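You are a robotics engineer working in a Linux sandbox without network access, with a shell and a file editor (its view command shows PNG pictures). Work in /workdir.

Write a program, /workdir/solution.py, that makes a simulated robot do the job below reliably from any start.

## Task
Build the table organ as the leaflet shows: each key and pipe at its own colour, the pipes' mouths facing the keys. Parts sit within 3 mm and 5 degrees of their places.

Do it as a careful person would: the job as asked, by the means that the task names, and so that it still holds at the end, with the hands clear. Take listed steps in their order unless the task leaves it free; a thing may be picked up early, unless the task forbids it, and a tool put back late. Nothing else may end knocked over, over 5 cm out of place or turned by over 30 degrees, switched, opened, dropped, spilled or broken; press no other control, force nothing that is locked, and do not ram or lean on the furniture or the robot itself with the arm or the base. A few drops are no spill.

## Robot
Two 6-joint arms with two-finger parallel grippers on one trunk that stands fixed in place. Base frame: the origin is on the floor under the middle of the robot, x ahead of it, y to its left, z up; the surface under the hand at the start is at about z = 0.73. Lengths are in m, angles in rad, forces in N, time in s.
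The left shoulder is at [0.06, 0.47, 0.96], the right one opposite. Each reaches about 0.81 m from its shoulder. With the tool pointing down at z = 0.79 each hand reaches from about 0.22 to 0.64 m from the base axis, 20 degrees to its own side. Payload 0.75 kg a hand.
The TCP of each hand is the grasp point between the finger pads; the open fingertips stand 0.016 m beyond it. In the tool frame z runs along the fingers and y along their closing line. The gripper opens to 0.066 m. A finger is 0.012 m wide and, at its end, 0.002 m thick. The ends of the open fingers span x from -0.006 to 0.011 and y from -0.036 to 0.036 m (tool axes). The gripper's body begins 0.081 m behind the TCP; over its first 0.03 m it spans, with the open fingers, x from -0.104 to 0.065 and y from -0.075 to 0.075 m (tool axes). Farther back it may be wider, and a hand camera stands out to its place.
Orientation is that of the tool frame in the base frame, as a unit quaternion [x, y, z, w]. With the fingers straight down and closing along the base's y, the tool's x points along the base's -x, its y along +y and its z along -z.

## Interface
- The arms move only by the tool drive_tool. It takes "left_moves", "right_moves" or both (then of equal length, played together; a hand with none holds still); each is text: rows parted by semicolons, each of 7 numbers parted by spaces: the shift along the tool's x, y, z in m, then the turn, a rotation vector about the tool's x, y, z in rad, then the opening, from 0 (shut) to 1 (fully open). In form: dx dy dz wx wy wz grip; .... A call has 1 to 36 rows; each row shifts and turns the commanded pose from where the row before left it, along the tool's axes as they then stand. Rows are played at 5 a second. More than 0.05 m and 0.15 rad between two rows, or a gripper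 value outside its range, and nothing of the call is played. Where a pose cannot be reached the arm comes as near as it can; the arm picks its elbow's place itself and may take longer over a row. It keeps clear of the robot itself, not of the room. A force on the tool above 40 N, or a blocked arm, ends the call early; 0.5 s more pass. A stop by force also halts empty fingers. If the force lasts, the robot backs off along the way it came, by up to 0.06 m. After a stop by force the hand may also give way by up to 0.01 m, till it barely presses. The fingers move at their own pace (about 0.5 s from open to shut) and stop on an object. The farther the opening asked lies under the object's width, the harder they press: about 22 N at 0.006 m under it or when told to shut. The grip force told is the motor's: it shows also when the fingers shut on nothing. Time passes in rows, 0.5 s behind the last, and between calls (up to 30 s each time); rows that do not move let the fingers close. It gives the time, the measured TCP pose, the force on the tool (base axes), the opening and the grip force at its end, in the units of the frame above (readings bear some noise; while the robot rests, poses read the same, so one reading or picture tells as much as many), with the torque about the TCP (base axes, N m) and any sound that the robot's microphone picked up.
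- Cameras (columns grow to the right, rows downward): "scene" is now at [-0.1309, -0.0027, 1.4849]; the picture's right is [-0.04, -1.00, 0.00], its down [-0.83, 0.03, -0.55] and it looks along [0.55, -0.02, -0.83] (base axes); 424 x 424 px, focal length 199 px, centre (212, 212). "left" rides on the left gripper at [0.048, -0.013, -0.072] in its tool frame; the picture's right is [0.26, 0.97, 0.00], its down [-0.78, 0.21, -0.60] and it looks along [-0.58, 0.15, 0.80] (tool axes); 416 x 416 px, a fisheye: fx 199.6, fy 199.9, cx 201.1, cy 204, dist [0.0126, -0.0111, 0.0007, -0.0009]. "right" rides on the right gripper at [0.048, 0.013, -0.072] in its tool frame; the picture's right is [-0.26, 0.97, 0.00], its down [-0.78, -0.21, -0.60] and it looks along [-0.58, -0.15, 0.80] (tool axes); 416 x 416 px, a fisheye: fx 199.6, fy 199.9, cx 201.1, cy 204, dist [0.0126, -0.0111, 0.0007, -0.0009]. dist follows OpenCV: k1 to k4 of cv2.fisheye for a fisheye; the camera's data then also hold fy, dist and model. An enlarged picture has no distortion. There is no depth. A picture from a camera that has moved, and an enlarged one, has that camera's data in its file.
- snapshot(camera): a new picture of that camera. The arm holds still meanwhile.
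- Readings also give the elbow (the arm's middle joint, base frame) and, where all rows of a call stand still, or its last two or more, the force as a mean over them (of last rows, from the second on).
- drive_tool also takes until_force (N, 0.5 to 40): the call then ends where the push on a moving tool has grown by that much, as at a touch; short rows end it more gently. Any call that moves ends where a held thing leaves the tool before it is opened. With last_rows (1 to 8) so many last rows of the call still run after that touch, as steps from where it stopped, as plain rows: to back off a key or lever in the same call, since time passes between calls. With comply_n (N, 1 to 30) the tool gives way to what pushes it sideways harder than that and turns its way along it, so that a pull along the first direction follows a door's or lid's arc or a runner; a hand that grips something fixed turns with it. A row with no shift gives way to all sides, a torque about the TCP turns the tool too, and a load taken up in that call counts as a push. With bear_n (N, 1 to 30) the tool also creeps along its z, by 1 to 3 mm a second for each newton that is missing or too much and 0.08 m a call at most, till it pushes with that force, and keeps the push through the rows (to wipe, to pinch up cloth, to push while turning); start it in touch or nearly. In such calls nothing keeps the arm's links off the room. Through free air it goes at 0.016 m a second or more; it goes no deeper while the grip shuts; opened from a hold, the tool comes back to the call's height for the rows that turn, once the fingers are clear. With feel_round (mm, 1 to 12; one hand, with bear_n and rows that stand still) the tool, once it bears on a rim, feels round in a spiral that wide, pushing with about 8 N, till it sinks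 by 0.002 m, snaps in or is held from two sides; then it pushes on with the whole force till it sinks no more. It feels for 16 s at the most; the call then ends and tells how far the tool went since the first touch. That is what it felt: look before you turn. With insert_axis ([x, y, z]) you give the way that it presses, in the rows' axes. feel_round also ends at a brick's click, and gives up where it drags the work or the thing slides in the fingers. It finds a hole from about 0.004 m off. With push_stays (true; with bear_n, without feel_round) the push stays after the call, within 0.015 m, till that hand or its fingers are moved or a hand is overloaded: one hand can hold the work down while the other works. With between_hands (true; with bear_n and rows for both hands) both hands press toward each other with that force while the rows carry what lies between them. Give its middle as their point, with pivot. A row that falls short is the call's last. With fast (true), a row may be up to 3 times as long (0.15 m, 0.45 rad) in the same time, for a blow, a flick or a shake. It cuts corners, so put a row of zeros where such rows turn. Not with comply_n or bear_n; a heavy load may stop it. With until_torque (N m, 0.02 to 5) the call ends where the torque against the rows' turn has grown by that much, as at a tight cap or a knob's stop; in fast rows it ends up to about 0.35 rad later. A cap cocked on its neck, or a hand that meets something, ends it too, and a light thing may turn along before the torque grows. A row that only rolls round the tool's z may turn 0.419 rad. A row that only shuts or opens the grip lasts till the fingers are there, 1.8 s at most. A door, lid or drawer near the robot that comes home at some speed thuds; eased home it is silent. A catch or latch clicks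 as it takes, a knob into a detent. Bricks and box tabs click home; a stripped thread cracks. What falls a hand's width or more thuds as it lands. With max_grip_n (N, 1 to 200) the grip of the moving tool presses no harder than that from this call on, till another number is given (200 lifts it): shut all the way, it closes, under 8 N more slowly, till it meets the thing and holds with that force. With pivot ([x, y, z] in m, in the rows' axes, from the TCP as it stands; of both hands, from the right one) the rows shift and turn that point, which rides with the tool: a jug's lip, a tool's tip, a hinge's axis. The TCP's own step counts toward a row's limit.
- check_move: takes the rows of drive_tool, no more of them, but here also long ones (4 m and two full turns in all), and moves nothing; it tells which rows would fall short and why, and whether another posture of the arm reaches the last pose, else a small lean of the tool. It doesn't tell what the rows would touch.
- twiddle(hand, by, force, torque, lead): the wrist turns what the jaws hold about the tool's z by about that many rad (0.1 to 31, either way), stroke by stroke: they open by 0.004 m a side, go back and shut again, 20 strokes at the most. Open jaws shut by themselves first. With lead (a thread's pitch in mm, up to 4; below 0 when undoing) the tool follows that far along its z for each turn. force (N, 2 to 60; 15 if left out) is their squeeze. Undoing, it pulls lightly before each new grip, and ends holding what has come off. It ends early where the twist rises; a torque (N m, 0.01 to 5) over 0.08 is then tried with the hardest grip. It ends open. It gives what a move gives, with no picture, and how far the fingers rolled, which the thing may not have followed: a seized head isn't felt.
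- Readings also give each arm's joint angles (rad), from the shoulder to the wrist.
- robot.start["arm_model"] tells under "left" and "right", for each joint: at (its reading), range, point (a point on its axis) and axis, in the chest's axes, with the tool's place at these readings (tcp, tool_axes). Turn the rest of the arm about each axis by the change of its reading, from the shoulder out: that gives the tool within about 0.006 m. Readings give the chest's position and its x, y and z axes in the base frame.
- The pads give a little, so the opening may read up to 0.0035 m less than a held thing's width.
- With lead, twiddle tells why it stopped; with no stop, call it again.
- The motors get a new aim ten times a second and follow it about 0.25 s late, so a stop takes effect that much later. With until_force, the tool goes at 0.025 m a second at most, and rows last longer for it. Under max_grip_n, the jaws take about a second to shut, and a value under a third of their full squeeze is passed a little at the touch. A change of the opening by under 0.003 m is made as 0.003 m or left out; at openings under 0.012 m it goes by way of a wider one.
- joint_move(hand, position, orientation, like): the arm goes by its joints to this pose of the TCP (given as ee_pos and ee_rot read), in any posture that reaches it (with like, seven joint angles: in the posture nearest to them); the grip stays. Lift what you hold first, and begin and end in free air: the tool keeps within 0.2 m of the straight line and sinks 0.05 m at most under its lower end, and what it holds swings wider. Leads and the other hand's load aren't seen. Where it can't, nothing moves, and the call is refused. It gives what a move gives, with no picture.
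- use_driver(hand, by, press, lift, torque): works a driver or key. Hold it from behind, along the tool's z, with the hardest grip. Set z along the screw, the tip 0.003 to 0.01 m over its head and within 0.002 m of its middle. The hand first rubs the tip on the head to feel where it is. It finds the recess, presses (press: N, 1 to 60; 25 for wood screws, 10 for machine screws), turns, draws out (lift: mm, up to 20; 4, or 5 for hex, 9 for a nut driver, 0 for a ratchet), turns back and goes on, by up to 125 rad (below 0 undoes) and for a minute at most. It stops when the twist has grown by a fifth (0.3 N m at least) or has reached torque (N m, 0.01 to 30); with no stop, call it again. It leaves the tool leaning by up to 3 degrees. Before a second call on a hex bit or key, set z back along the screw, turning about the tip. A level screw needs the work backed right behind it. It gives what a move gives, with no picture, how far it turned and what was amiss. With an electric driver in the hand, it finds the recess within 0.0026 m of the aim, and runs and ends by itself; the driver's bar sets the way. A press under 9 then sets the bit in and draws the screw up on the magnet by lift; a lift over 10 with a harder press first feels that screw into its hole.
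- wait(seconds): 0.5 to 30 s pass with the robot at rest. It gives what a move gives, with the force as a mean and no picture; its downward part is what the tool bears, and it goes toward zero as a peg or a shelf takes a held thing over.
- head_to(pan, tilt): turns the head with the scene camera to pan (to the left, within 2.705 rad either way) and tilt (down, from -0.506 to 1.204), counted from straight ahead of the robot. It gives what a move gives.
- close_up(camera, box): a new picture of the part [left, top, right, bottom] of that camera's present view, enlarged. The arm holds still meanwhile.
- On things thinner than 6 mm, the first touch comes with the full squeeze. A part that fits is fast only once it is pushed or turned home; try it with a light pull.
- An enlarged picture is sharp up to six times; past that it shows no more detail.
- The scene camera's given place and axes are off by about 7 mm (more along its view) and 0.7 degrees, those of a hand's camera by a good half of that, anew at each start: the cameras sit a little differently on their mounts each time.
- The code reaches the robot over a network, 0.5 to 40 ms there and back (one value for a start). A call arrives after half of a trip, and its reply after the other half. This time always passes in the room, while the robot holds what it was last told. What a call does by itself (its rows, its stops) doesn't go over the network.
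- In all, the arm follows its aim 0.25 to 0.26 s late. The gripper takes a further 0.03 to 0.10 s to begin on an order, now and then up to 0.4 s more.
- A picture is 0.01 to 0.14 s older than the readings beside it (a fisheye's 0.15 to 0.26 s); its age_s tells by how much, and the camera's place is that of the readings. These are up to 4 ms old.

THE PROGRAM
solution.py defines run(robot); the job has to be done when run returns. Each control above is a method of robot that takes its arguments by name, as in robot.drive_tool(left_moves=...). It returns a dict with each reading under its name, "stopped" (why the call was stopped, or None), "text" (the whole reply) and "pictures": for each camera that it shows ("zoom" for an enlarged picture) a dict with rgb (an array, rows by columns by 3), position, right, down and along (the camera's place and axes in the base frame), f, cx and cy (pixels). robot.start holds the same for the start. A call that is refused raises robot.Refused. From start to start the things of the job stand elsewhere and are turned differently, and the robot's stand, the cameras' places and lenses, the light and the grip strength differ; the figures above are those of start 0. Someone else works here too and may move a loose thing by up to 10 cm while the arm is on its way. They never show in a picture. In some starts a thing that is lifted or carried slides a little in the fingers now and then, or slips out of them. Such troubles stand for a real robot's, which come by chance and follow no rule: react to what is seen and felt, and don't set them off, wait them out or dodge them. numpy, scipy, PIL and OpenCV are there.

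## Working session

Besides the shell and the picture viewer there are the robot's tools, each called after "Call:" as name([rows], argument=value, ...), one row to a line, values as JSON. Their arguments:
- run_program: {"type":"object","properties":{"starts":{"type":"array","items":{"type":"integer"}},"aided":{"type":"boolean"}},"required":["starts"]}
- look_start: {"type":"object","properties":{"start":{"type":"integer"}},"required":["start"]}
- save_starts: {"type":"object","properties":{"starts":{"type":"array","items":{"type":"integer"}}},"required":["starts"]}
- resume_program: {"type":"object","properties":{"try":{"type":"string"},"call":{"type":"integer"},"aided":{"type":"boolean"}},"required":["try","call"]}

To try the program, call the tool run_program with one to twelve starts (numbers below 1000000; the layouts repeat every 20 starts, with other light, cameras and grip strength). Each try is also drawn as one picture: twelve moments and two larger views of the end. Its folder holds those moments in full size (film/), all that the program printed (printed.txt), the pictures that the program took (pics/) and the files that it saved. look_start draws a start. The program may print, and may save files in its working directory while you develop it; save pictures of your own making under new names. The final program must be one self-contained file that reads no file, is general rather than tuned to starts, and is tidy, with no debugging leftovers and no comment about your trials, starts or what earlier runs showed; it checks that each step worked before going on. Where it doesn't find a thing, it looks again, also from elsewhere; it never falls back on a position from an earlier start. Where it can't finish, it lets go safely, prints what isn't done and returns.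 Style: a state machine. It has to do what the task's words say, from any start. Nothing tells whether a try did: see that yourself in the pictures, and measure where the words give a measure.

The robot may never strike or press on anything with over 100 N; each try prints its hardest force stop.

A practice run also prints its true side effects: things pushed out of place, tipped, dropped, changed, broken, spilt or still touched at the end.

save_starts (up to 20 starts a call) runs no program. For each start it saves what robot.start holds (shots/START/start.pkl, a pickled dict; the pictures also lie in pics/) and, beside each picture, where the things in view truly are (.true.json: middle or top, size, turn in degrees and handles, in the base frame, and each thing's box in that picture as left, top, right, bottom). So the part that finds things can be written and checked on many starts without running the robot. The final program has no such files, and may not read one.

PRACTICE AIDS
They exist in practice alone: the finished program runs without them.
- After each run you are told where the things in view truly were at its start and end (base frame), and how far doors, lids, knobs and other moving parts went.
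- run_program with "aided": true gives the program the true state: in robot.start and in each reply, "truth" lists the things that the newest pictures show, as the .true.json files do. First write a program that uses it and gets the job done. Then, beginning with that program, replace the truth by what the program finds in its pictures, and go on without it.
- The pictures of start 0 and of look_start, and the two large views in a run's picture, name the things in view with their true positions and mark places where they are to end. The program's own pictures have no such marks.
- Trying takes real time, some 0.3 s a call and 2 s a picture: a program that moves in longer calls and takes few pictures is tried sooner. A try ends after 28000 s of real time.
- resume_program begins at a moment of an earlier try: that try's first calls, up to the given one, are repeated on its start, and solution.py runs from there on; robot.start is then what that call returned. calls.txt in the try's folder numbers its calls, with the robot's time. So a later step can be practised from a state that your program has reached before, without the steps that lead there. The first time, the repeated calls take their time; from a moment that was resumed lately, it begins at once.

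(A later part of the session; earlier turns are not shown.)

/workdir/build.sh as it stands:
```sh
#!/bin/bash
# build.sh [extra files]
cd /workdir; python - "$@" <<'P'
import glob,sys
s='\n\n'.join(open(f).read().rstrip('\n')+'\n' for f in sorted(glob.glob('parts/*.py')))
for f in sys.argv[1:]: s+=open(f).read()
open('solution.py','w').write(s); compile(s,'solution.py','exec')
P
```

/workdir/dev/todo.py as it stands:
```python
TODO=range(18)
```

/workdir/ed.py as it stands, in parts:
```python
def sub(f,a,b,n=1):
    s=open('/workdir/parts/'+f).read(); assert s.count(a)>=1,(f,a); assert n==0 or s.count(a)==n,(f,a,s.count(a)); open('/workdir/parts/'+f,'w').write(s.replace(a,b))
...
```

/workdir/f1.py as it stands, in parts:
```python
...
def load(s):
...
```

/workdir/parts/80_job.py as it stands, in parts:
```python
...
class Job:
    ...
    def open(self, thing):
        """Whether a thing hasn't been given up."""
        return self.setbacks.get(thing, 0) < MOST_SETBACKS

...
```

```bash
cd /workdir && ls && wc -l parts/*.py && cp -r parts tmp/parts_034 && cat parts/50_scene.py
```

```text
build.sh
dev
e1.py
e2.py
e3.py
e4.py
e40.py
e41.py
e42.py
e43.py
e5.py
e6.py
ed.py
f1.py
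f2.py
f3.py
f4.py
f5.py
f6.py
f7.py
f8.py
f9.py
fric.py
g1.py
kin.py
kin2.py
kin3.py
lib.py
mall.sh
mock.py
mont.py
mp.sh
parts
pics
rp.py
runs
shots
show.py
show2.py
solution.py
src
st1.py
start0
t1.py
t10.py
t11.py
t12.py
t13.py
t14.py
t15.py
t16.py
t17.py
t18.py
t19.py
t2.py
t20.py
t21.py
t22.py
t23.py
t24.py
t25.py
t26.py
t27.py
t28.py
t29.py
t3.py
t30.py
t31.py
t32.py
t33.py
t34.py
t35.py
t36.py
t37.py
t38.py
t39.py
t4.py
t40.py
t41.py
t42.py
t43.py
t44.py
t45.py
t46.py
t47.py
t48.py
t49.py
t4b.py
t5.py
t50.py
t51.py
t52.py
t53.py
t54.py
t55.py
t56.py
t57.py
t58.py
t6.py
t7.py
t8.py
t9.py
tmp
v.sh
v2.sh
    14 parts/00_head.py
   173 parts/10_geometry.py
   100 parts/15_build.py
   194 parts/20_parts.py
   201 parts/25_things.py
   273 parts/30_vision.py
   214 parts/40_arm.py
   353 parts/50_scene.py
   448 parts/60_planning.py
   338 parts/70_skills.py
   227 parts/80_job.py
  2535 total
# ---------------------------------------------------------------- what is where

HEAD_TILT = 0.9
DECK_EDGE = np.array([0.176, 0, 0.835])
DECK = Boxes.of(((-0.3, -0.7, 0.772), DECK_EDGE + 0.7 * Y))
DECK_SHADOW = 0.235
TABLE_REACH = (0.95, 0.75)
FREE_TABLE = ((0.27, -0.5), (0.72, 0.5))
FIXTURES = Boxes.of(((-1, -2, 0), (2, 2, TABLE)), ((-0.2, -0.07, 0), (-0.06, 0.07, 1.38)), ((-0.22, -0.12, 1.38), (-0.03, 0.12, 1.6)),
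                    ((-0.02, 0.39, 0), (0.13, 0.55, 0.96)), ((-0.02, -0.55, 0), (0.13, -0.39, 0.96)))
ANY_PIPE = Boxes.of(((-0.018, -0.018, 0), (0.018, 0.018, PIPE_HEIGHTS[0] * MM)))
ON_TABLE = spread((4, 4, 0.5), (0.3, 0.3, 3))
IN_HAND = spread((1.5, 0.6, 1.5), (0.45, 2.5, 0.45))
SLIPPED = spread((7, 1, 7), (0.7, 12, 0.7))
JUST_SEEN = spread(0.5, 0.1)
HAND_ERROR = spread(2.5, 0.6)
FIT_FLOOR = spread(0.12, 0.05)
ROUGHLY = spread((8, 8, 0.5), (0.3, 0.3, 8))
ASKEW = spread(7, 10)
LEAST_SHARE = 0.12
WOODS = ("oak", "pine")


class Astray(Trouble):
    """The chest has to be found anew."""


class Gone(Trouble):
    """A hand's camera doesn't show the thing that it reaches for."""


def upright(cov, T):
    """A spread along the base's axes, expressed in the frame of a thing at T."""
    return carried(cov, pose(T[:3, :3]))


def grounded(view, thing, T):
    """If T is nearly a resting pose: that pose, on the camera's ray through the thing. A picture tells little about depth."""
    for rest in thing.rests + thing.falls:
        floor = T @ inv(rest.T)
        if tilt_of(floor) < 4 * DEG and abs(floor[2, 3] - TABLE) < 0.009:
            ray = apply(T, thing.surface.mean(0)) - view.T[:3, 3]
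            return levelled(shift(*ray * (TABLE - floor[2, 3]) / ray[2]) @ floor, TABLE) @ rest.T
    return T


def likeliest(view, thing, groups, cover):
    """The two poses of each group that agree best with a picture, the best first."""
    scored = [sorted(((rough_score(view, thing.shape, inv(view.T) @ T, cover), T) for T in group), key=lambda g: -g[0]) for group in groups]
    return [T for score, T in sorted((g for group in scored for g in group[:2]), key=lambda g: -g[0]) if score > 0.12]


def guesses(view, rests, level, patches):
    """For each patch of a thing's paint in the picture, the resting poses that put the thing, or a part of it, there."""
    for rest in rests:
        mark = apply(rest.T, rest.mark)
        for pixels in patches[rest.paint]:
            points = view.on_level(pixels[::1 + len(pixels) // 600], level + mark[2])[:, :2]
            middle, (sizes, axes) = points.mean(0), np.linalg.eigh(np.cov(points.T))
            if not 0.4 < np.sqrt(12 * sizes[1]) / rest.length < 1.6 or (np.abs(middle) > TABLE_REACH).any():
                continue
            slips = [-back * MM * X[:2] for back in (range(0, 17, 4) if points[:, 0].min() < DECK_SHADOW else [0])]
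            if rest.axis is None:
                toward = view.T[:2, 3] - middle
                yaws = np.arctan2(toward[0], -toward[1]) + np.arange(-60, 61, 15) * DEG
            else:
                axis, along = rest.T[:3, :3] @ rest.axis, (points - middle) @ axes[:, 1]
                yaws = np.arctan2(axes[1, 1], axes[0, 1]) - np.arctan2(axis[1], axis[0]) + np.array([0, np.pi])
                ends = (along.min() + rest.length / 2, along.max() - rest.length / 2) if np.ptp(along) < 0.85 * rest.length else ()
                slips += [slip + end * axes[:, 1] for slip in slips for end in ends]
            if rest.paint == "oak":
                yaws, slips = yaws[0] + np.arange(-15, 16, 5) * DEG, np.array(list(product(range(-16, 33, 8), range(-20, 21, 10)))) * MM
            yield [flat(*middle + slip, level, yaw) @ shift(*-mark[:2]) @ rest.T for yaw in yaws for slip in slips]


class Scene:
    """The robot's picture of the table, and the cameras that keep it true."""

    def __init__(self, robot):
        self.robot = robot
        self.arms = [Arm(robot, side) for side in SIDES]
        self.chest, self.stand, self.parts = make_chest(), make_stand(), make_parts()
        self.clutter = Boxes.of(((0.25, -0.7, TABLE), (0.9, 0.7, 0.96)))
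        self.table, self.deck = np.array(FREE_TABLE), DECK
        self.white = {name: white_of(picture["rgb"]) for name, picture in robot.start["pictures"].items()}
        self.head, self.head_error, self.calibrated = None, np.eye(4), False

    def fit_mount(self, arm, pictures):
        """Finds how a hand's camera sits from the fingers' silhouette, which is what is dark in all its pictures."""
        light = np.max([picture["rgb"] for picture in pictures], 0) / self.white[arm.side]
        view, T = View({**pictures[0], "rgb": np.interp(light, (0.42, 1), (0.22, 1))}, 1), inv(CAMERA_MOUNTS[arm.side])
        fit = locate(view, finger_outline(arm.width), T, carried(spread((2.3, 2.3, 5), 0.25), T), Boxes(), tries=4)
        if fit.share > 0.7:
            arm.mount = inv(fit.T)

    def fit_offsets(self, sights, head_sight=None):
        """Fits the joints' offsets, the head camera's error and the chest's pose to views of the chest."""
        start = levelled(self.chest.T, TABLE + CHEST_HEIGHT * MM)
        prior = np.r_[np.tile((0.014, 0.018, 0.018, 0.035, 0.035, 0.035), 2), 0.005, 0.005, 0.008, [0.007] * 3, 0.03, 0.03, 0.05]

        def misfit(camera, chest, seen, cov):
            return np.linalg.solve(np.linalg.cholesky(cov + FIT_FLOOR), to_twist(inv(camera @ seen) @ chest))

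        def residuals(x):
            chest, out = start @ flat(x[18], x[19], 0, x[20]), [x / prior]
            for arm, q, seen, cov in sights:
                camera = tool_at(arm.side, q + x[:12].reshape(2, 6)[self.arms.index(arm)]) @ arm.mount
                out.append(misfit(camera, chest, seen, cov + carried(spread(1.1, 0.3), seen)))
            if head_sight:
                out.append(misfit(head_sight[0] @ from_twist(x[12:18]), chest, *head_sight[1:]))
            return np.concatenate(out)

        x = np.zeros(21)
        for loss in ("linear", "soft_l1"):
            x = least_squares(residuals, x, x_scale=prior, loss=loss, f_scale=2.5, ftol=1e-4).x
        for arm, offset in zip(self.arms, x[:12].reshape(2, 6)):
            arm.offset = offset
        if head_sight:
            self.head_error, self.calibrated = from_twist(x[12:18]), True
            self.chest.T = start @ flat(x[18], x[19], 0, x[20])

    def other(self, arm):
        return self.arms[arm is self.arms[0]]

    def by_distance(self, point):
        """The arms, the one nearer to a point first."""
        return sorted(self.arms, key=lambda arm: np.linalg.norm(point - shoulder_of(arm.side)))

    def solids(self, *but):
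        """The boxes of all known things, both arms and the robot's deck."""
        return sum((t.boxes() for t in [self.chest, self.stand] + self.parts + self.arms if t not in but), self.deck)

    def obstacles(self, *but):
        """Also the clutter, and the places where a missing part may be: the stand's open holes, and where it seemed to be."""
        unseen = any(p.kind == "pipe" and p.T is None and not p.handled for p in self.parts)
        hidden = [ANY_PIPE.moved(self.stand.T @ shift(*hole)) for hole in self.open_holes()] if unseen else []
        hidden += [part.shape.boxes.moved(T) for part in self.parts if part.T is None for T in part.not_at]
        return sum(hidden, FIXTURES + self.clutter + self.solids(*but))

    def open_holes(self):
        """The holes of the stand in which no known pipe is."""
        known = [part.T[:3, 3] for part in self.parts if part.kind == "pipe" and part.T is not None]
        holes = STAND_HOLES if self.stand.T is not None else []
        return [hole for hole in holes if all(np.linalg.norm(apply(self.stand.T, hole) - foot) > 0.025 for foot in known)]

    def put(self, thing, T):
        """Records a pose. What is seated on the chest goes with it."""
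        thing.T = T
        for part in self.riders(thing):
            part.T = None if T is None else T @ part.seat

    def hand_view(self, arm):
        arm.settle()
        view = View(self.robot.snapshot(camera=arm.side)["pictures"][arm.side], self.white[arm.side])
        view.T, view.cov = arm.T @ arm.mount, HAND_ERROR
        return view

    def aim_head(self):
        self.robot.head_to(pan=0.0, tilt=HEAD_TILT)
        self.robot.wait(seconds=0.5)
        self.head = View(self.robot.snapshot(camera="scene")["pictures"]["scene"], self.white["scene"])

    def head_picture(self, box):
        for arm in self.arms:
            arm.settle()
        return self.robot.close_up(camera="scene", box=[int(v) for v in box])["pictures"]["zoom"]

    def from_head(self, picture):
        view = View(picture, self.white["scene"])
        view.T, view.cov = view.read @ self.head_error, spread(1.5, 0.15) if self.calibrated else view.cov
        return view

    def head_view(self, points):
        """An enlarged picture of the head camera that shows the points."""
        uv = self.head.project(apply(inv(self.head.read @ self.head_error), points))
        size = int(np.clip(np.ptp(uv, axis=0).max() + 10, 70, 300))
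        corner = np.clip((uv.min(0) + uv.max(0) - size) / 2, 0, self.head.image.shape[0] - size).astype(int)
        return self.from_head(self.head_picture([*corner, *corner + size]))

    def sight_chest(self, *more):
        """A view of the head camera that shows the chest and some more points, and the chest's fit in it."""
        view = self.head_view(np.vstack([apply(self.chest.T, self.chest.surface), *more]))
        fit = self.measure(view, self.chest, ON_TABLE)
        if not fit or apart(fit.T, self.chest.T)[0] > 0.02:
            raise Astray("the chest isn't where it was")
        return view, fit

    def overview(self):
        """The whole table in three enlarged pictures side by side."""
        size = min(int(0.64 * self.head.focal[0]), self.head.image.shape[1] // 3)
        left, top = np.round(self.head.centre - (1.5 * size, 0.48 * size))
        tiles = [self.head_picture([left + k * size, top, left + (k + 1) * size, top + size]) for k in range(3)]
        return self.from_head({**tiles[0], "rgb": np.hstack([tile["rgb"] for tile in tiles])})

    def riders(self, thing):
        return [part for part in self.parts if part.seat is not None and thing is self.chest]

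    def shape_of(self, thing):
        """The chest is seen with what is seated on it, and the pipe rack adds to its edges."""
        shape = thing.shape
        for part in self.riders(thing):
            shape = shape.joined(part.shape, part.seat, part.name == "pipe rack")
        return shape

    def cover(self, view, thing):
        """What else may hide a thing from a camera, in that camera's frame."""
        cover = self.solids(thing, *self.riders(thing)).moved(inv(view.T))
        return cover.only(cover.distances(np.zeros(3)) > LENS_ROOM)

    def measure(self, view, thing, cov, T=None, least=0.5, in_hand=False, fewest=20):
        """Fits a thing that is expected at T (else where it was last seen). The fit's pose is in the base frame."""
        seen_at = inv(view.T) @ (thing.T if T is None else T)
        cov = cov if in_hand else cov + carried(view.cov, seen_at)
        shape, cover = self.shape_of(thing), self.cover(view, thing)
        fit = locate(view, shape, seen_at, cov, cover)
        if thing.long and view.from_afar and not in_hand and fit.share < 0.92:
            fit = slid(view, shape, fit, cov, cover)
        fit.T = view.T @ fit.T
        return fit if fit.share >= least and fit.found >= fewest else None

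    def identify(self, view, thing, cov, in_hand=False):
        """Looks for the front of an unsure thing, and takes it to be turned as the best supported twin. Gives the turn."""
        fits = [(fit, turn) for turn in (thing.twins if thing.unsure else ())
                if (fit := self.measure(view, thing, carried(cov, turn), thing.T @ turn, in_hand=in_hand))]
        if not fits:
            return np.eye(4)
        fit, fitted = max(fits, key=lambda pair: pair[0].score)
        seen_at, cover = inv(view.T) @ fit.T @ inv(fitted), self.cover(view, thing)
        support = thing.support + [thing.front.support(view, seen_at @ turn, cover) for turn in thing.twins]
        order = np.argsort(-support, kind="stable")
        turn = thing.twins[order[0]]
        thing.T, thing.support, thing.twins = thing.T @ turn, support[order], [inv(turn) @ thing.twins[k] for k in order]
        for arm in self.arms:
            if arm.part is thing:
                arm.grasp = inv(turn) @ arm.grasp
        return turn

    def showing(self, view, thing):
        """How many points of a thing's outline a camera should see."""
        line = Outline(view, self.shape_of(thing), inv(view.T) @ thing.T, self.cover(view, thing))
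        return (line.inner != line.outer).sum()

    def in_sight(self, view, thing):
        return self.showing(view, thing) > 35

    def in_holes(self, view, thing):
        """For each hole of the stand over which a pipe's band or lip shows, the poses of that pipe in it."""
        rest = thing.rests[0]
        for hole in self.open_holes() if rest.axis is None else ():
            poses = (flat(*apply(self.stand.T, hole), yaw) for yaw in np.arange(0, 360, 15) * DEG)
            yield [T for T in poses if (view.T[:3, 3] - T[:3, 3]) @ T[:3, 1] < 0.05
                   and any(view.shows(rest.paint, apply(T, mark), 0.012) for mark in (rest.mark, np.r_[rest.mark[:2], LIP_HEIGHT]))]

    def credible(self, thing, fit, askew):
        """Whether a fit rests on edges of all directions, isn't ruled out and, if askew, has something to lean on.

        A pose that shows clearly is ruled out only by a second failure there.
        """
        points = apply(fit.T, thing.surface)
        failures = sum(np.abs(thing.extent(fit.T) - thing.extent(T)).max() < 0.008 for T in thing.not_at)
        return (fit.least_share > LEAST_SHARE and failures <= (fit.share > 0.75)
                and (not askew or self.deck.clearance(points) > -0.004 and self.solids(thing, *self.arms).clearance(points) < 0.01))

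    def patches(self, view, paint):
        """The patches of a paint that aren't the robot nor, if it is a wood, a known part."""
        known = self.arms + [part for part in self.parts if part.kind != "key" and paint in WOODS]
        return view.blobs(paint, sum((t.boxes() for t in known), self.deck).grown(0.002), 15 if paint == "oak" else 1)

    def find(self, view, thing, fallen=False):
        """Searches a whole picture for a thing as it is laid out on the table, or else as it may have fallen."""
        patches = {paint: self.patches(view, paint) for paint in {rest.paint for rest in thing.rests + thing.falls * fallen}}
        ways = [(self.in_holes(view, thing), ROUGHLY), (guesses(view, thing.rests, TABLE, patches), ROUGHLY)]
        if fallen and thing.falls:
            ways += [(guesses(view, thing.falls, TABLE, patches), ROUGHLY + spread(1, 2))]
            ways += [([[self.chest.T @ home for home in thing.homes]] if self.chest.T is not None else [], ASKEW)]
            ways += [(guesses(view, thing.rests + thing.falls, TABLE + level * MM, patches), ASKEW) for level in (10, 40, CHEST_HEIGHT + 8)]
        best = None
        for groups, cov in ways:
            for T in likeliest(view, thing, groups, self.deck.moved(inv(view.T)))[:4]:
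                fit = self.measure(view, thing, upright(cov, T), T)
                if fit and (best is None or fit.share > best.share + 0.03) and self.credible(thing, fit, cov is ASKEW):
                    best = fit
                if best and best.share > (0.88 if fallen else 0.75):
                    return best
        return best

    def loose(self):
        """The things that stand by themselves, in the order in which they hide each other."""
        parts = [p for p in self.parts if p.seat is None and all(arm.part is not p for arm in self.arms)]
        return [self.chest] + sorted(parts, key=lambda p: p.kind == "pipe" and p.surface[:, 2].max()) + [self.stand]

    def missing(self):
        return [thing for thing in self.loose() if thing.T is None]

    def check(self, view):
        """Forgets the poses of loose things that the view shows to be gone."""
        for thing in self.loose():
            if thing.T is not None and self.in_sight(view, thing):
                fit = self.measure(view, thing, upright(ON_TABLE, thing.T))
                self.put(thing, grounded(view, thing, fit.T) if fit else None)

    def search(self, view):
        """Looks for the things whose poses aren't known: twice, as one that is found helps to find the next."""
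        for thing in self.missing():
            fit = self.find(view, thing)
            if fit and fit.share > 0.75:
                self.discover(view, thing, fit)
        for thing in self.missing():
            fit = self.find(view, thing, fallen=thing.handled)
            if fit:
                self.discover(view, thing, fit)

    def discover(self, view, thing, fit):
        self.put(thing, grounded(view, thing, fit.T))
        if thing.handled:
            thing.support = np.zeros(len(thing.twins))
            self.identify(view, thing, spread(1.5, 1))

    def rule_out(self, view, thing):
        """Forgets a pose at which a thing can't be taken, and searches a picture for another."""
        thing.not_at.append(thing.T)
        thing.T = None
        self.search(view)

    def mark_deck(self, view):
        """Moves the robot's dark deck to where its front edge shows."""
        xs, ys = np.arange(-0.025, 0.025, 0.0005), np.linspace(-0.42, 0.42, 43)
        points = DECK_EDGE + np.array([[(x, y, 0) for y in ys] for x in xs])
        light = view.sample(view.tones[..., 2], view.project(apply(inv(view.T), points))) > -0.8
        slope, offset = siegelslopes(xs[light.argmax(0)], ys)
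        self.deck = DECK.moved(flat(offset, 0, 0, -slope))

    def mark_table(self, view):
        """Draws the bounds of the free table in to short of its edges, where a picture turns darker all along a line."""
        xs, ys, steps = np.linspace(0.3, 0.6, 31), np.linspace(-0.5, 0.5, 51), np.arange(0, 0.25, 0.005)
        for end, axis, across, along in ((0, 0, 0.42 - steps, ys), (0, 1, -0.5 - steps, xs), (1, 1, 0.5 + steps, xs)):
            points = np.array([[(*np.roll((a, b), axis), TABLE) for b in along] for a in across])
            light = view.sample(view.tones[..., 2], view.project(apply(inv(view.T), points)))
            darker = np.percentile(light[:-4] - light[4:], 40, axis=1) > 0.08
            self.table[end, axis] = across[max(0, np.r_[darker, True].argmax() - 2)]

    def mark_clutter(self, view):
        """Whatever else shows at the back of the table (the leaflet, say) counts as a tall obstacle."""
        light = view.tones[..., 2]
        marked = (cv2.morphologyEx(light, cv2.MORPH_BLACKHAT, np.ones((7, 7))) > 0.13) | (np.abs(view.tones[..., 0]) > 0.25)
        feet = view.on_level(np.argwhere(view.clear_of(self.solids().grown(0.012), marked))[:, ::-1], TABLE)
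        feet = feet[(feet[:, 0] > 0.5) & (feet[:, 0] < 0.85) & (np.abs(feet[:, 1]) < 0.6)]
        self.clutter = Boxes()
        for y in np.arange(-0.6, 0.6, 0.03):
            xs = np.sort(feet[(feet[:, 1] >= y) & (feet[:, 1] < y + 0.03), 0])
            if len(xs) > 12:
                self.clutter += Boxes.of(*[((xs[4] + back, y, TABLE), (xs[4] + 0.15, y + 0.03, TABLE + top))
                                           for back, top in ((0, 0.08), (0.015, 0.16), (0.03, 0.26))])
```

```bash
cd /workdir && cat t58.py && cat rp.py && cat parts/80_job.py
```

```text
# search regression on the first two surveys
exec(open('rp.py').read())
ns=[int(n) for n in re.findall(r'survey \[(\d+)\]',TXT)][:2]; o=[]
for n in ns:
    w,v=at(n,True); sc=w.scene
    if n==ns[0]: sc.calibrated=False; sc.head_error=np.eye(4); v=sc.from_head(v.picture)
    for a in sc.arms: a.read=posture_for(a.side,[pose(DOWN,np.array(PARKING)*(1,-SIDES[a.side],1))])[1][0]-a.offset
    old={t.name:t.T for t in sc.loose()}
    for t in sc.loose(): t.T=None
    t0=time.time(); sc.mark_deck(v); sc.search(v); t1=time.time(); sc.mark_clutter(v); bad=[]
    for t in sc.loose():
        if t.T is not None and old[t.name] is not None and np.abs(t.extent(t.T)-t.extent(old[t.name])).max()>.008: bad.append((t.name,txt(t.T),txt(old[t.name])))
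    was=re.search(r'survey \[%d\] missing (\[.*?\])'%n,TXT)[1]; now=[t.name for t in sc.missing()]
    o.append('%s %s deck %.1f %.1f clutter %d %.0f+%.1fs'%('' if str(now)==was else 'was %s now %s'%(was,now),bad or '',(sc.deck.T[0,0,3]-DECK.T[0,0,3])*1e3,yaw_of(sc.deck.T[0])/DEG,len(sc.clutter.T),t1-t0,time.time()-t1))
print(ARG[1],' |'.join(o))
# replay: exec after setting sys.argv[1]=RUN.START ; at(n) -> worker, view
import sys,re; ARG=sys.argv[:]
exec(open('show.py').read().rsplit("if __name__",1)[0])
class FR: pass
TXT=open(run+'/full.txt').read()
def at(n,over=False):
    R=FR(); R.start=pickle.load(open('shots/%d/start.pkl'%(int(ARG[1].split('.')[1])%20),'rb')); w=Worker(R); sc=w.scene; sc.white=L['fits'][0]['white']; sc.calibrated=True; sc.clutter=Boxes()
    line=re.search(r'calibrated \[\d+\] (.*)',TXT)[1]; v=np.array(re.findall(r'-?\d+\.?\d*',line),float)*1e-3
    for k,a in enumerate(sc.arms):
        a.offset=v[6*k:6*k+6]; a.mount=CAMERA_MOUNTS[a.side]@from_twist(v[12+6*k:18+6*k])
        M=[m for m in L['moves'] if m[0]==a.side and m[5]<=n]; a.read=M[-1][3]
    sc.head_error=from_twist(v[24:30]); P={t.name:t for t in sc.loose()}
    for f in L['fits']:
        if f['pic']<=n and f['ok']: P[f['name']].T=f['cam']@f['T']
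    for p in sc.parts:
        if p.T is not None and in_place(p,inv(sc.chest.T)@p.T): p.seat=inv(sc.chest.T)@p.T
    sc.head=viewof(_pc[0])
    if over or 1:
        m=int(re.findall(r"survey \[(\d+)\]",TXT)[1]); tiles=[loadpic(picfile(m-2+k)) for k in range(3)]; sc.mark_deck(sc.from_head({**tiles[0],"rgb":np.hstack([t["rgb"] for t in tiles])}))
    if over:
        tiles=[loadpic(picfile(n-2+k)) for k in range(3)]; return w,sc.from_head({**tiles[0],'rgb':np.hstack([t['rgb'] for t in tiles])})
    view=viewof(n)
    if view.from_afar: return w,sc.from_head(view.picture)
    a=sc.arms['right' in picfile(n)]; view.T,view.cov=a.T@a.mount,HAND_ERROR
    return w,view
def txt(T): return None if T is None else ((T[:3,3]*1e3).round(0).tolist(),(Rotation.from_matrix(T[:3,:3]).as_euler('ZXY')/DEG).round(0).tolist())
# ---------------------------------------------------------------- the job

MOST_SETBACKS = 8
MOST_PULLS = 4
MOST_STATES = 1000


class Job:
    """The state machine. Each state does one step and returns the next state, or None at the end."""

    def __init__(self, robot):
        self.robot, self.worker = robot, Worker(robot)
        self.scene, self.planner = self.worker.scene, self.worker.planner
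        self.part = self.placer = None
        self.lane, self.sought, self.inspected, self.pulls = Boxes(), set(), 0, 0
        self.setbacks = {part: 0 for part in self.scene.parts + [None]}

    @property
    def arm(self):
        """The arm that holds a part, or None."""
        return next((arm for arm in self.scene.arms if arm.part), None)

    def run(self):
        state = self.begin
        for _ in range(MOST_STATES):
            try:
                state = state()
            except (Trouble, self.robot.Refused, ValueError) as trouble:
                self.count(trouble)
                state = self.regain if isinstance(trouble, Astray) else self.recover
            if state is None or self.setbacks[None] >= MOST_SETBACKS:
                break
        self.leave()

    def count(self, trouble):
        """Books a setback on the part at hand, or on the whole job once that part has been given up."""
        print(f"Setback: {trouble}.")
        if self.setbacks[self.part] > MOST_SETBACKS:
            self.part = None
        self.setbacks[self.part] += 1
        self.worker.shun()

    def open(self, thing):
        """Whether a thing hasn't been given up."""
        return self.setbacks.get(thing, 0) < MOST_SETBACKS

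    def begin(self):
        self.scene.aim_head()
        return self.survey

    def survey(self):
        """Finds everything with the head's camera, the hands out of its way."""
        scene = self.scene
        for arm in scene.arms:
            self.worker.park(arm)
        view = scene.overview()
        scene.mark_deck(view)
        scene.check(view)
        scene.search(view)
        if scene.chest.T is None:
            self.worker.look_around()
        if scene.chest.T is None:
            raise Trouble("the chest isn't to be seen")
        scene.mark_clutter(view)
        if not scene.calibrated:
            return self.calibrate
        if self.arm:
            return self.carry
        return self.look_around if any(thing is self.part or thing not in self.sought for thing in scene.missing()) else self.arrange

    def calibrate(self):
        self.worker.calibrate()
        self.scene.mark_table(self.scene.overview())
        for thing in self.scene.loose()[1:]:
            thing.T = None
        return self.survey

    def look_around(self):
        self.sought = set(self.scene.missing())
        self.worker.look_around()
        return self.arrange

    def arrange(self):
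        """Pulls the chest nearer if a place on it is out of reach, after laying aside what is in its way."""
        chest, self.lane = self.scene.chest, Boxes()
        slots_free = not any(part.kind == "bridge" for part in self.scene.riders(chest))
        pull = slots_free and self.pulls < MOST_PULLS and self.planner.pull()
        if not pull or self.setbacks[None] > MOST_SETBACKS / 2:
            return self.choose
        self.part = None
        self.lane = sum((chest.shape.boxes.moved(between(pull[0].T, pull[1].T, t)) for t in (0.3, 0.6, 1.0)), Boxes())
        for blocker in self.planner.lying_in(self.lane):
            return self.clear_away(blocker)
        self.pulls += 1
        self.worker.pull_chest(*pull)
        return self.survey

    def clear_away(self, blocker):
        self.worker.pick(self.planner.aside_hold(blocker, self.lane), blocker)
        return self.lay_aside

    def choose(self):
        """Takes up the next part in the leaflet's order. Each finished step of the leaflet is inspected first."""
        parts, self.worker.trying = self.scene.parts, None
        upheld = all(part.seat is not None or self.open(part) for part in parts if part.name == "pipe rack")
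        todo = [part for part in parts if part.seat is None and self.open(part) and (upheld or part.kind != "pipe")]
        self.part, step = (todo[0], todo[0].step) if todo else (None, parts[-1].step + 1)
        if step > self.inspected:
            return self.inspect
        self.inspected = step
        pipes = [part for part in todo if part.step == step and part.kind == "pipe"]
        if pipes and all(pipe.T is not None for pipe in pipes):
            self.part = next((pipe for pipe in pipes if pipe.handled), None) or self.planner.first_pipe(pipes)
        if self.part and self.part.T is None:
            self.part.not_at.clear()
            self.part.handled |= self.setbacks[self.part] > 1
            raise Trouble(f"the {self.part.name} isn't to be seen")
        return self.part and self.fetch

    def fetch(self):
        """Picks the part up, or what is in its way. A pipe that merely leans in its holes is set upright instead."""
        scene, part = self.scene, self.part
        known, view = len(scene.missing()), scene.overview()
        scene.check(view)
        if len(scene.missing()) > known:
            return self.survey
        if part.unsure:
            self.worker.examine(part)
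        leans = leaning(part, inv(scene.chest.T) @ part.T)
        if leans and self.setbacks[part] < MOST_SETBACKS - 2:
            for hold in self.planner.touches(part):
                self.placer = hold.arm
                self.worker.straighten(hold, part)
                return self.verify
        picks = self.planner.picks(part)
        if not picks:
            self.lane = part.boxes().grown(0.04)
            for blocker in self.planner.lying_in(self.lane, part):
                if self.planner.picks(part, blocker):
                    return self.clear_away(blocker)
            if not leans:
                scene.rule_out(view, part)
            raise Trouble(f"no hand can reach the {part.name}")
        self.worker.pick(self.planner.first_hold(part, picks), part)
        return self.carry

    def carry(self):
        """Sets the held part in its place, or passes it to the hand that can."""
        arm = self.arm
        if arm.part is not self.part or not self.open(self.part) or arm.planned.leans:
            return self.lay_aside
        plan = self.planner.next_holds(arm)
        if not plan:
            self.count(f"the {self.part.name} can't be taken to its place as it is held")
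            return self.lay_aside
        if len(plan) == 2:
            self.worker.hand_over(*plan)
            return self.carry
        self.placer = arm
        self.worker.place(plan[0])
        return self.verify

    def verify(self):
        """Checks that the part that was let go sits in its place."""
        scene, worker, part = self.scene, self.worker, self.part
        _, D = worker.find_on_chest(scene.hand_view(self.placer), part)
        if part.unsure or not in_place(part, D):
            worker.park(self.placer)
            D = worker.confirm(part, *worker.find_on_chest(scene.head_view(apply(scene.chest.T, ORGAN)), part))
        self.record(part, D)
        return self.choose

    def record(self, part, D):
        part.T = None if D is None else self.scene.chest.T @ D
        part.seat = D if in_place(part, D) else None
        if part.seat is None:
            raise Trouble(f"the {part.name} doesn't sit right")

    def recover(self):
        """After a setback: goes on with what is still in a hand, else looks at the table anew."""
        self.regain()
        return self.carry if self.arm else self.survey

    def regain(self):
        """Takes the hands clear, and looks at the table anew."""
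        for arm in sorted(self.scene.arms, key=lambda a: a.part is not None):
            arm.settle()
            if arm.part and arm.width < EMPTY_GRIP:
                arm.part.T = arm.part = None
            arm.unlock()
            self.worker.withdraw(arm)
        return self.survey

    def lay_aside(self):
        """Puts down a part that is in the way, is held askew or won't go into its place."""
        self.worker.set_down(self.arm, self.lane)
        return self.survey

    def inspect(self):
        """Looks the organ over with the hands clear. A part that has come out of its place is taken up again."""
        scene, worker = self.scene, self.worker
        for arm in scene.arms:
            worker.park(arm)
        view = scene.head_view(apply(scene.chest.T, ORGAN))
        seated = [part for part in scene.parts if part.seat is not None]
        free = [part for part in seated if self.open(part) and not any(other.locks(part) for other in seated)]
        for self.part, sighting in [(part, worker.find_on_chest(view, part)) for part in free if scene.in_sight(view, part)]:
            if not in_place(self.part, sighting[1]):
                self.record(self.part, worker.confirm(self.part, *sighting))
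        self.inspected += 1
        return self.choose

    def leave(self):
        """Frees the hands as gently as may be, takes them clear and tells what isn't done."""
        for arm in self.scene.arms:
            try:
                if arm.part:
                    self.worker.let_down(arm)
                self.worker.park(arm)
            except (Trouble, self.robot.Refused) as trouble:
                print(f"Setback: {trouble}.")
        undone = [part.name for part in self.scene.parts if part.seat is None]
        print("Not in place: " + ", ".join(undone) + "." if undone else "The organ is built.")


def run(robot):
    Job(robot).run()
```

```bash
cd /workdir && python - <<'E'
exec(open('ed.py').read())
sub('50_scene.py',"np.arange(-0.025, 0.025, 0.0005), np.linspace(-0.42","np.arange(-0.04, 0.04, 0.0005), np.linspace(-0.42")
E
ls runs | tail -36 | tr '\n' ' '; for r in 32.129 33.177 33.160 33.180; do OMP_NUM_THREADS=1 python t58.py $r; done 2>&1 | cut -c1-600
```

```text
031_start100 031_start101 031_start102 031_start103 031_start107 031_start108 031_start109 031_start111 031_start112 031_start113 031_start114 031_start118 032_start104 032_start105 032_start106 032_start110 032_start115 032_start116 032_start120 032_start129 032_start131 032_start134 032_start138 032_start158 033_start160 033_start163 033_start167 033_start169 033_start171 033_start174 033_start177 033_start178 033_start179 033_start180 033_start189 033_start198 32.129  [('chest', ([651.0, -68.0, 796.0], [9.0, 0.0, 0.0]), ([642.0, -68.0, 803.0], [9.0, -0.0, -1.0])), ('teal pipe', ([495.0, 244.0, 736.0], [-88.0, 0.0, 0.0]), ([478.0, 237.0, 758.0], [-86.0, 2.0, 0.0]))] deck 24.8 0.2 clutter 42 5+0.2s |  deck 2.8 -0.2 clutter 36 5+0.2s
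33.177  [('key rail', ([252.0, -89.0, 730.0], [91.0, 0.0, 0.0]), ([210.0, 541.0, 728.0], [-90.0, -0.0, -0.0])), ('pipe rack', ([313.0, -120.0, 730.0], [-89.0, 0.0, 0.0]), ([308.0, -118.0, 739.0], [-89.0, 1.0, 0.0]))] deck 13.7 -0.3 clutter 51 4+0.2s |  deck 4.7 -0.1 clutter 54 4+0.2s
33.160  [('green pipe', ([458.0, 329.0, 736.0], [-69.0, 0.0, 0.0]), ([376.0, 322.0, 736.0], [-85.0, 0.0, 1.0]))] deck 11.4 0.1 clutter 48 5+0.2s |  deck 0.0 0.0 clutter 48 4+0.2s
33.180  [('orange key', ([376.0, -350.0, 730.0], [-80.0, 0.0, 0.0]), ([381.0, -354.0, 722.0], [-80.0, -0.0, -0.0])), ('purple key', ([337.0, -297.0, 730.0], [-88.0, 0.0, 0.0]), ([342.0, -301.0, 722.0], [-88.0, -0.0, -0.0])), ('green pipe', ([450.0, 314.0, 736.0], [-68.0, 0.0, 0.0]), ([366.0, 307.0, 737.0], [-85.0, 0.0, 0.0])), ('orange pipe', ([448.0, 372.0, 736.0], [-101.0, 0.0, 0.0]), ([455.0, 377.0, 727.0], [-101.0, 0.0, -0.0]))] deck 4.0 0.0 clutter 51 4+0.2s |  deck 0.5 0.1 clutter 48 5+0.2s
```

```bash
cd /workdir && python - <<'E'
import json,glob
for t in json.load(open(glob.glob('shots/0/pics/*scene*.true.json')[0])) if isinstance(json.load(open(glob.glob('shots/0/pics/*scene*.true.json')[0])),list) else json.load(open(glob.glob('shots/0/pics/*scene*.true.json')[0])).get('things',[]):
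    if 'pipe' in str(t.get('name')): print(str(t)[:150])
E
./build.sh dev/debug.py dev/todo.py; (OMP_NUM_THREADS=1 python mock.py 17 2>&1 | tail -4 | cut -c1-300) & (OMP_NUM_THREADS=1 python mock.py slip=0.1 move=0.1 18:3 2>&1 | tail -12 | cut -c1-300); wait
```

```text
{'name': 'pipe rack board', 'centre': [0.358, -0.001, 0.75], 'size': [0.328, 0.032, 0.04], 'yaw': -95.0, 'tilt': 0, 'foot_top_z': [0.73, 0.77], 'box':
{'name': 'red lipped organ pipe', 'centre': [0.448, 0.271, 0.841], 'size': [0.026, 0.029, 0.21], 'yaw': -81.0, 'tilt': 0, 'foot_top_z': [0.736, 0.946]
{'name': 'orange lipped organ pipe', 'centre': [0.445, 0.388, 0.833], 'size': [0.025, 0.028, 0.193], 'yaw': -103.0, 'tilt': 0, 'foot_top_z': [0.736, 0
{'name': 'yellow lipped organ pipe', 'centre': [0.449, 0.213, 0.825], 'size': [0.024, 0.027, 0.178], 'yaw': -84.0, 'tilt': 0, 'foot_top_z': [0.736, 0.
{'name': 'green lipped organ pipe', 'centre': [0.447, 0.329, 0.821], 'size': [0.024, 0.027, 0.171], 'yaw': -69.0, 'tilt': 0, 'foot_top_z': [0.736, 0.9
{'name': 'teal lipped organ pipe', 'centre': [0.374, 0.328, 0.815], 'size': [0.023, 0.026, 0.158], 'yaw': -95.0, 'tilt': 0, 'foot_top_z': [0.736, 0.89
17:0 OK calls 1184 84s swaps 8 aside 0 [] {} 
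18:3 FAIL ['yellow key'] calls 1613 187s swaps 11 aside 2 ['moved red key', 'pull [-104.  -19.]', 'slip key rail', 'pull [-110.   -0.]', 'pull [-104.  -19.]', 'slip yellow key', 'slip yellow key'] {"the key rail isn't in the hand as it should be.": 1, "the red key can't be taken to its place as it i
```

```bash
cd /workdir && OMP_NUM_THREADS=1 python mock.py -v slip=0.1 move=0.1 18:3 > tmp/m18.txt 2>&1; grep -n -i "yellow key\|Setback\|slip" tmp/m18.txt | cut -c1-220 | head -50; tail -2 tmp/m18.txt | cut -c1-900
```

```text
1:18:3 FAIL ['yellow key'] calls 1613 189s swaps 11 aside 2 ['moved red key', 'pull [-104.  -19.]', 'slip key rail', 'pull [-110.   -0.]', 'pull [-104.  -19.]', 'slip yellow key', 'slip yellow key'] {"the key rail isn't 
4:Setback: the key rail isn't in the hand as it should be.
5:   ## 87 slip key rail
7:Setback: the left arm was stopped: left the tool.
13:Setback: the red key can't be taken to its place as it is held.
21:[326] yellow key: right tip[ 0. 32.  7.] z[ 0.  -0.4 -0.9] q[-0.3  0.8  1.5  0.1  1.3  0.3] gap16 cost0.16
22:   ## 338 slip yellow key
24:Setback: the right arm was stopped: left the tool.
25:  examined yellow key [ 0.8 -0.8 -0.8 -0.8]
26:[359] yellow key: right tip[-3. 32.  7.] z[-0.9 -0.4  0. ] q[-0.3  0.7  1.6  0.2  1.2  0.4] gap16 cost0.06
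29:   ## 408 slip yellow key
31:Setback: the left arm was stopped: left the tool.
32:  examined yellow key [ 0.    0.   -0.8  -2.08]
33:Setback: no hand can reach the yellow key.
34:  examined yellow key [ 0.   0.  -0.8 -4. ]
35:Setback: no hand can reach the yellow key.
36:  examined yellow key [ 0.          0.         -0.8        -2.29333333]
37:Setback: no hand can reach the yellow key.
38:  examined yellow key [ 0.   0.  -0.8 -4. ]
39:Setback: no hand can reach the yellow key.
40:  examined yellow key [ 0.   0.  -0.8 -4. ]
41:Setback: no hand can reach the yellow key.
42:  examined yellow key [ 0.   0.  -0.8 -4. ]
43:Setback: no hand can reach the yellow key.
82:Setback: the pink pipe doesn't sit right.
83:Not in place: yellow key.
Not in place: yellow key.
```

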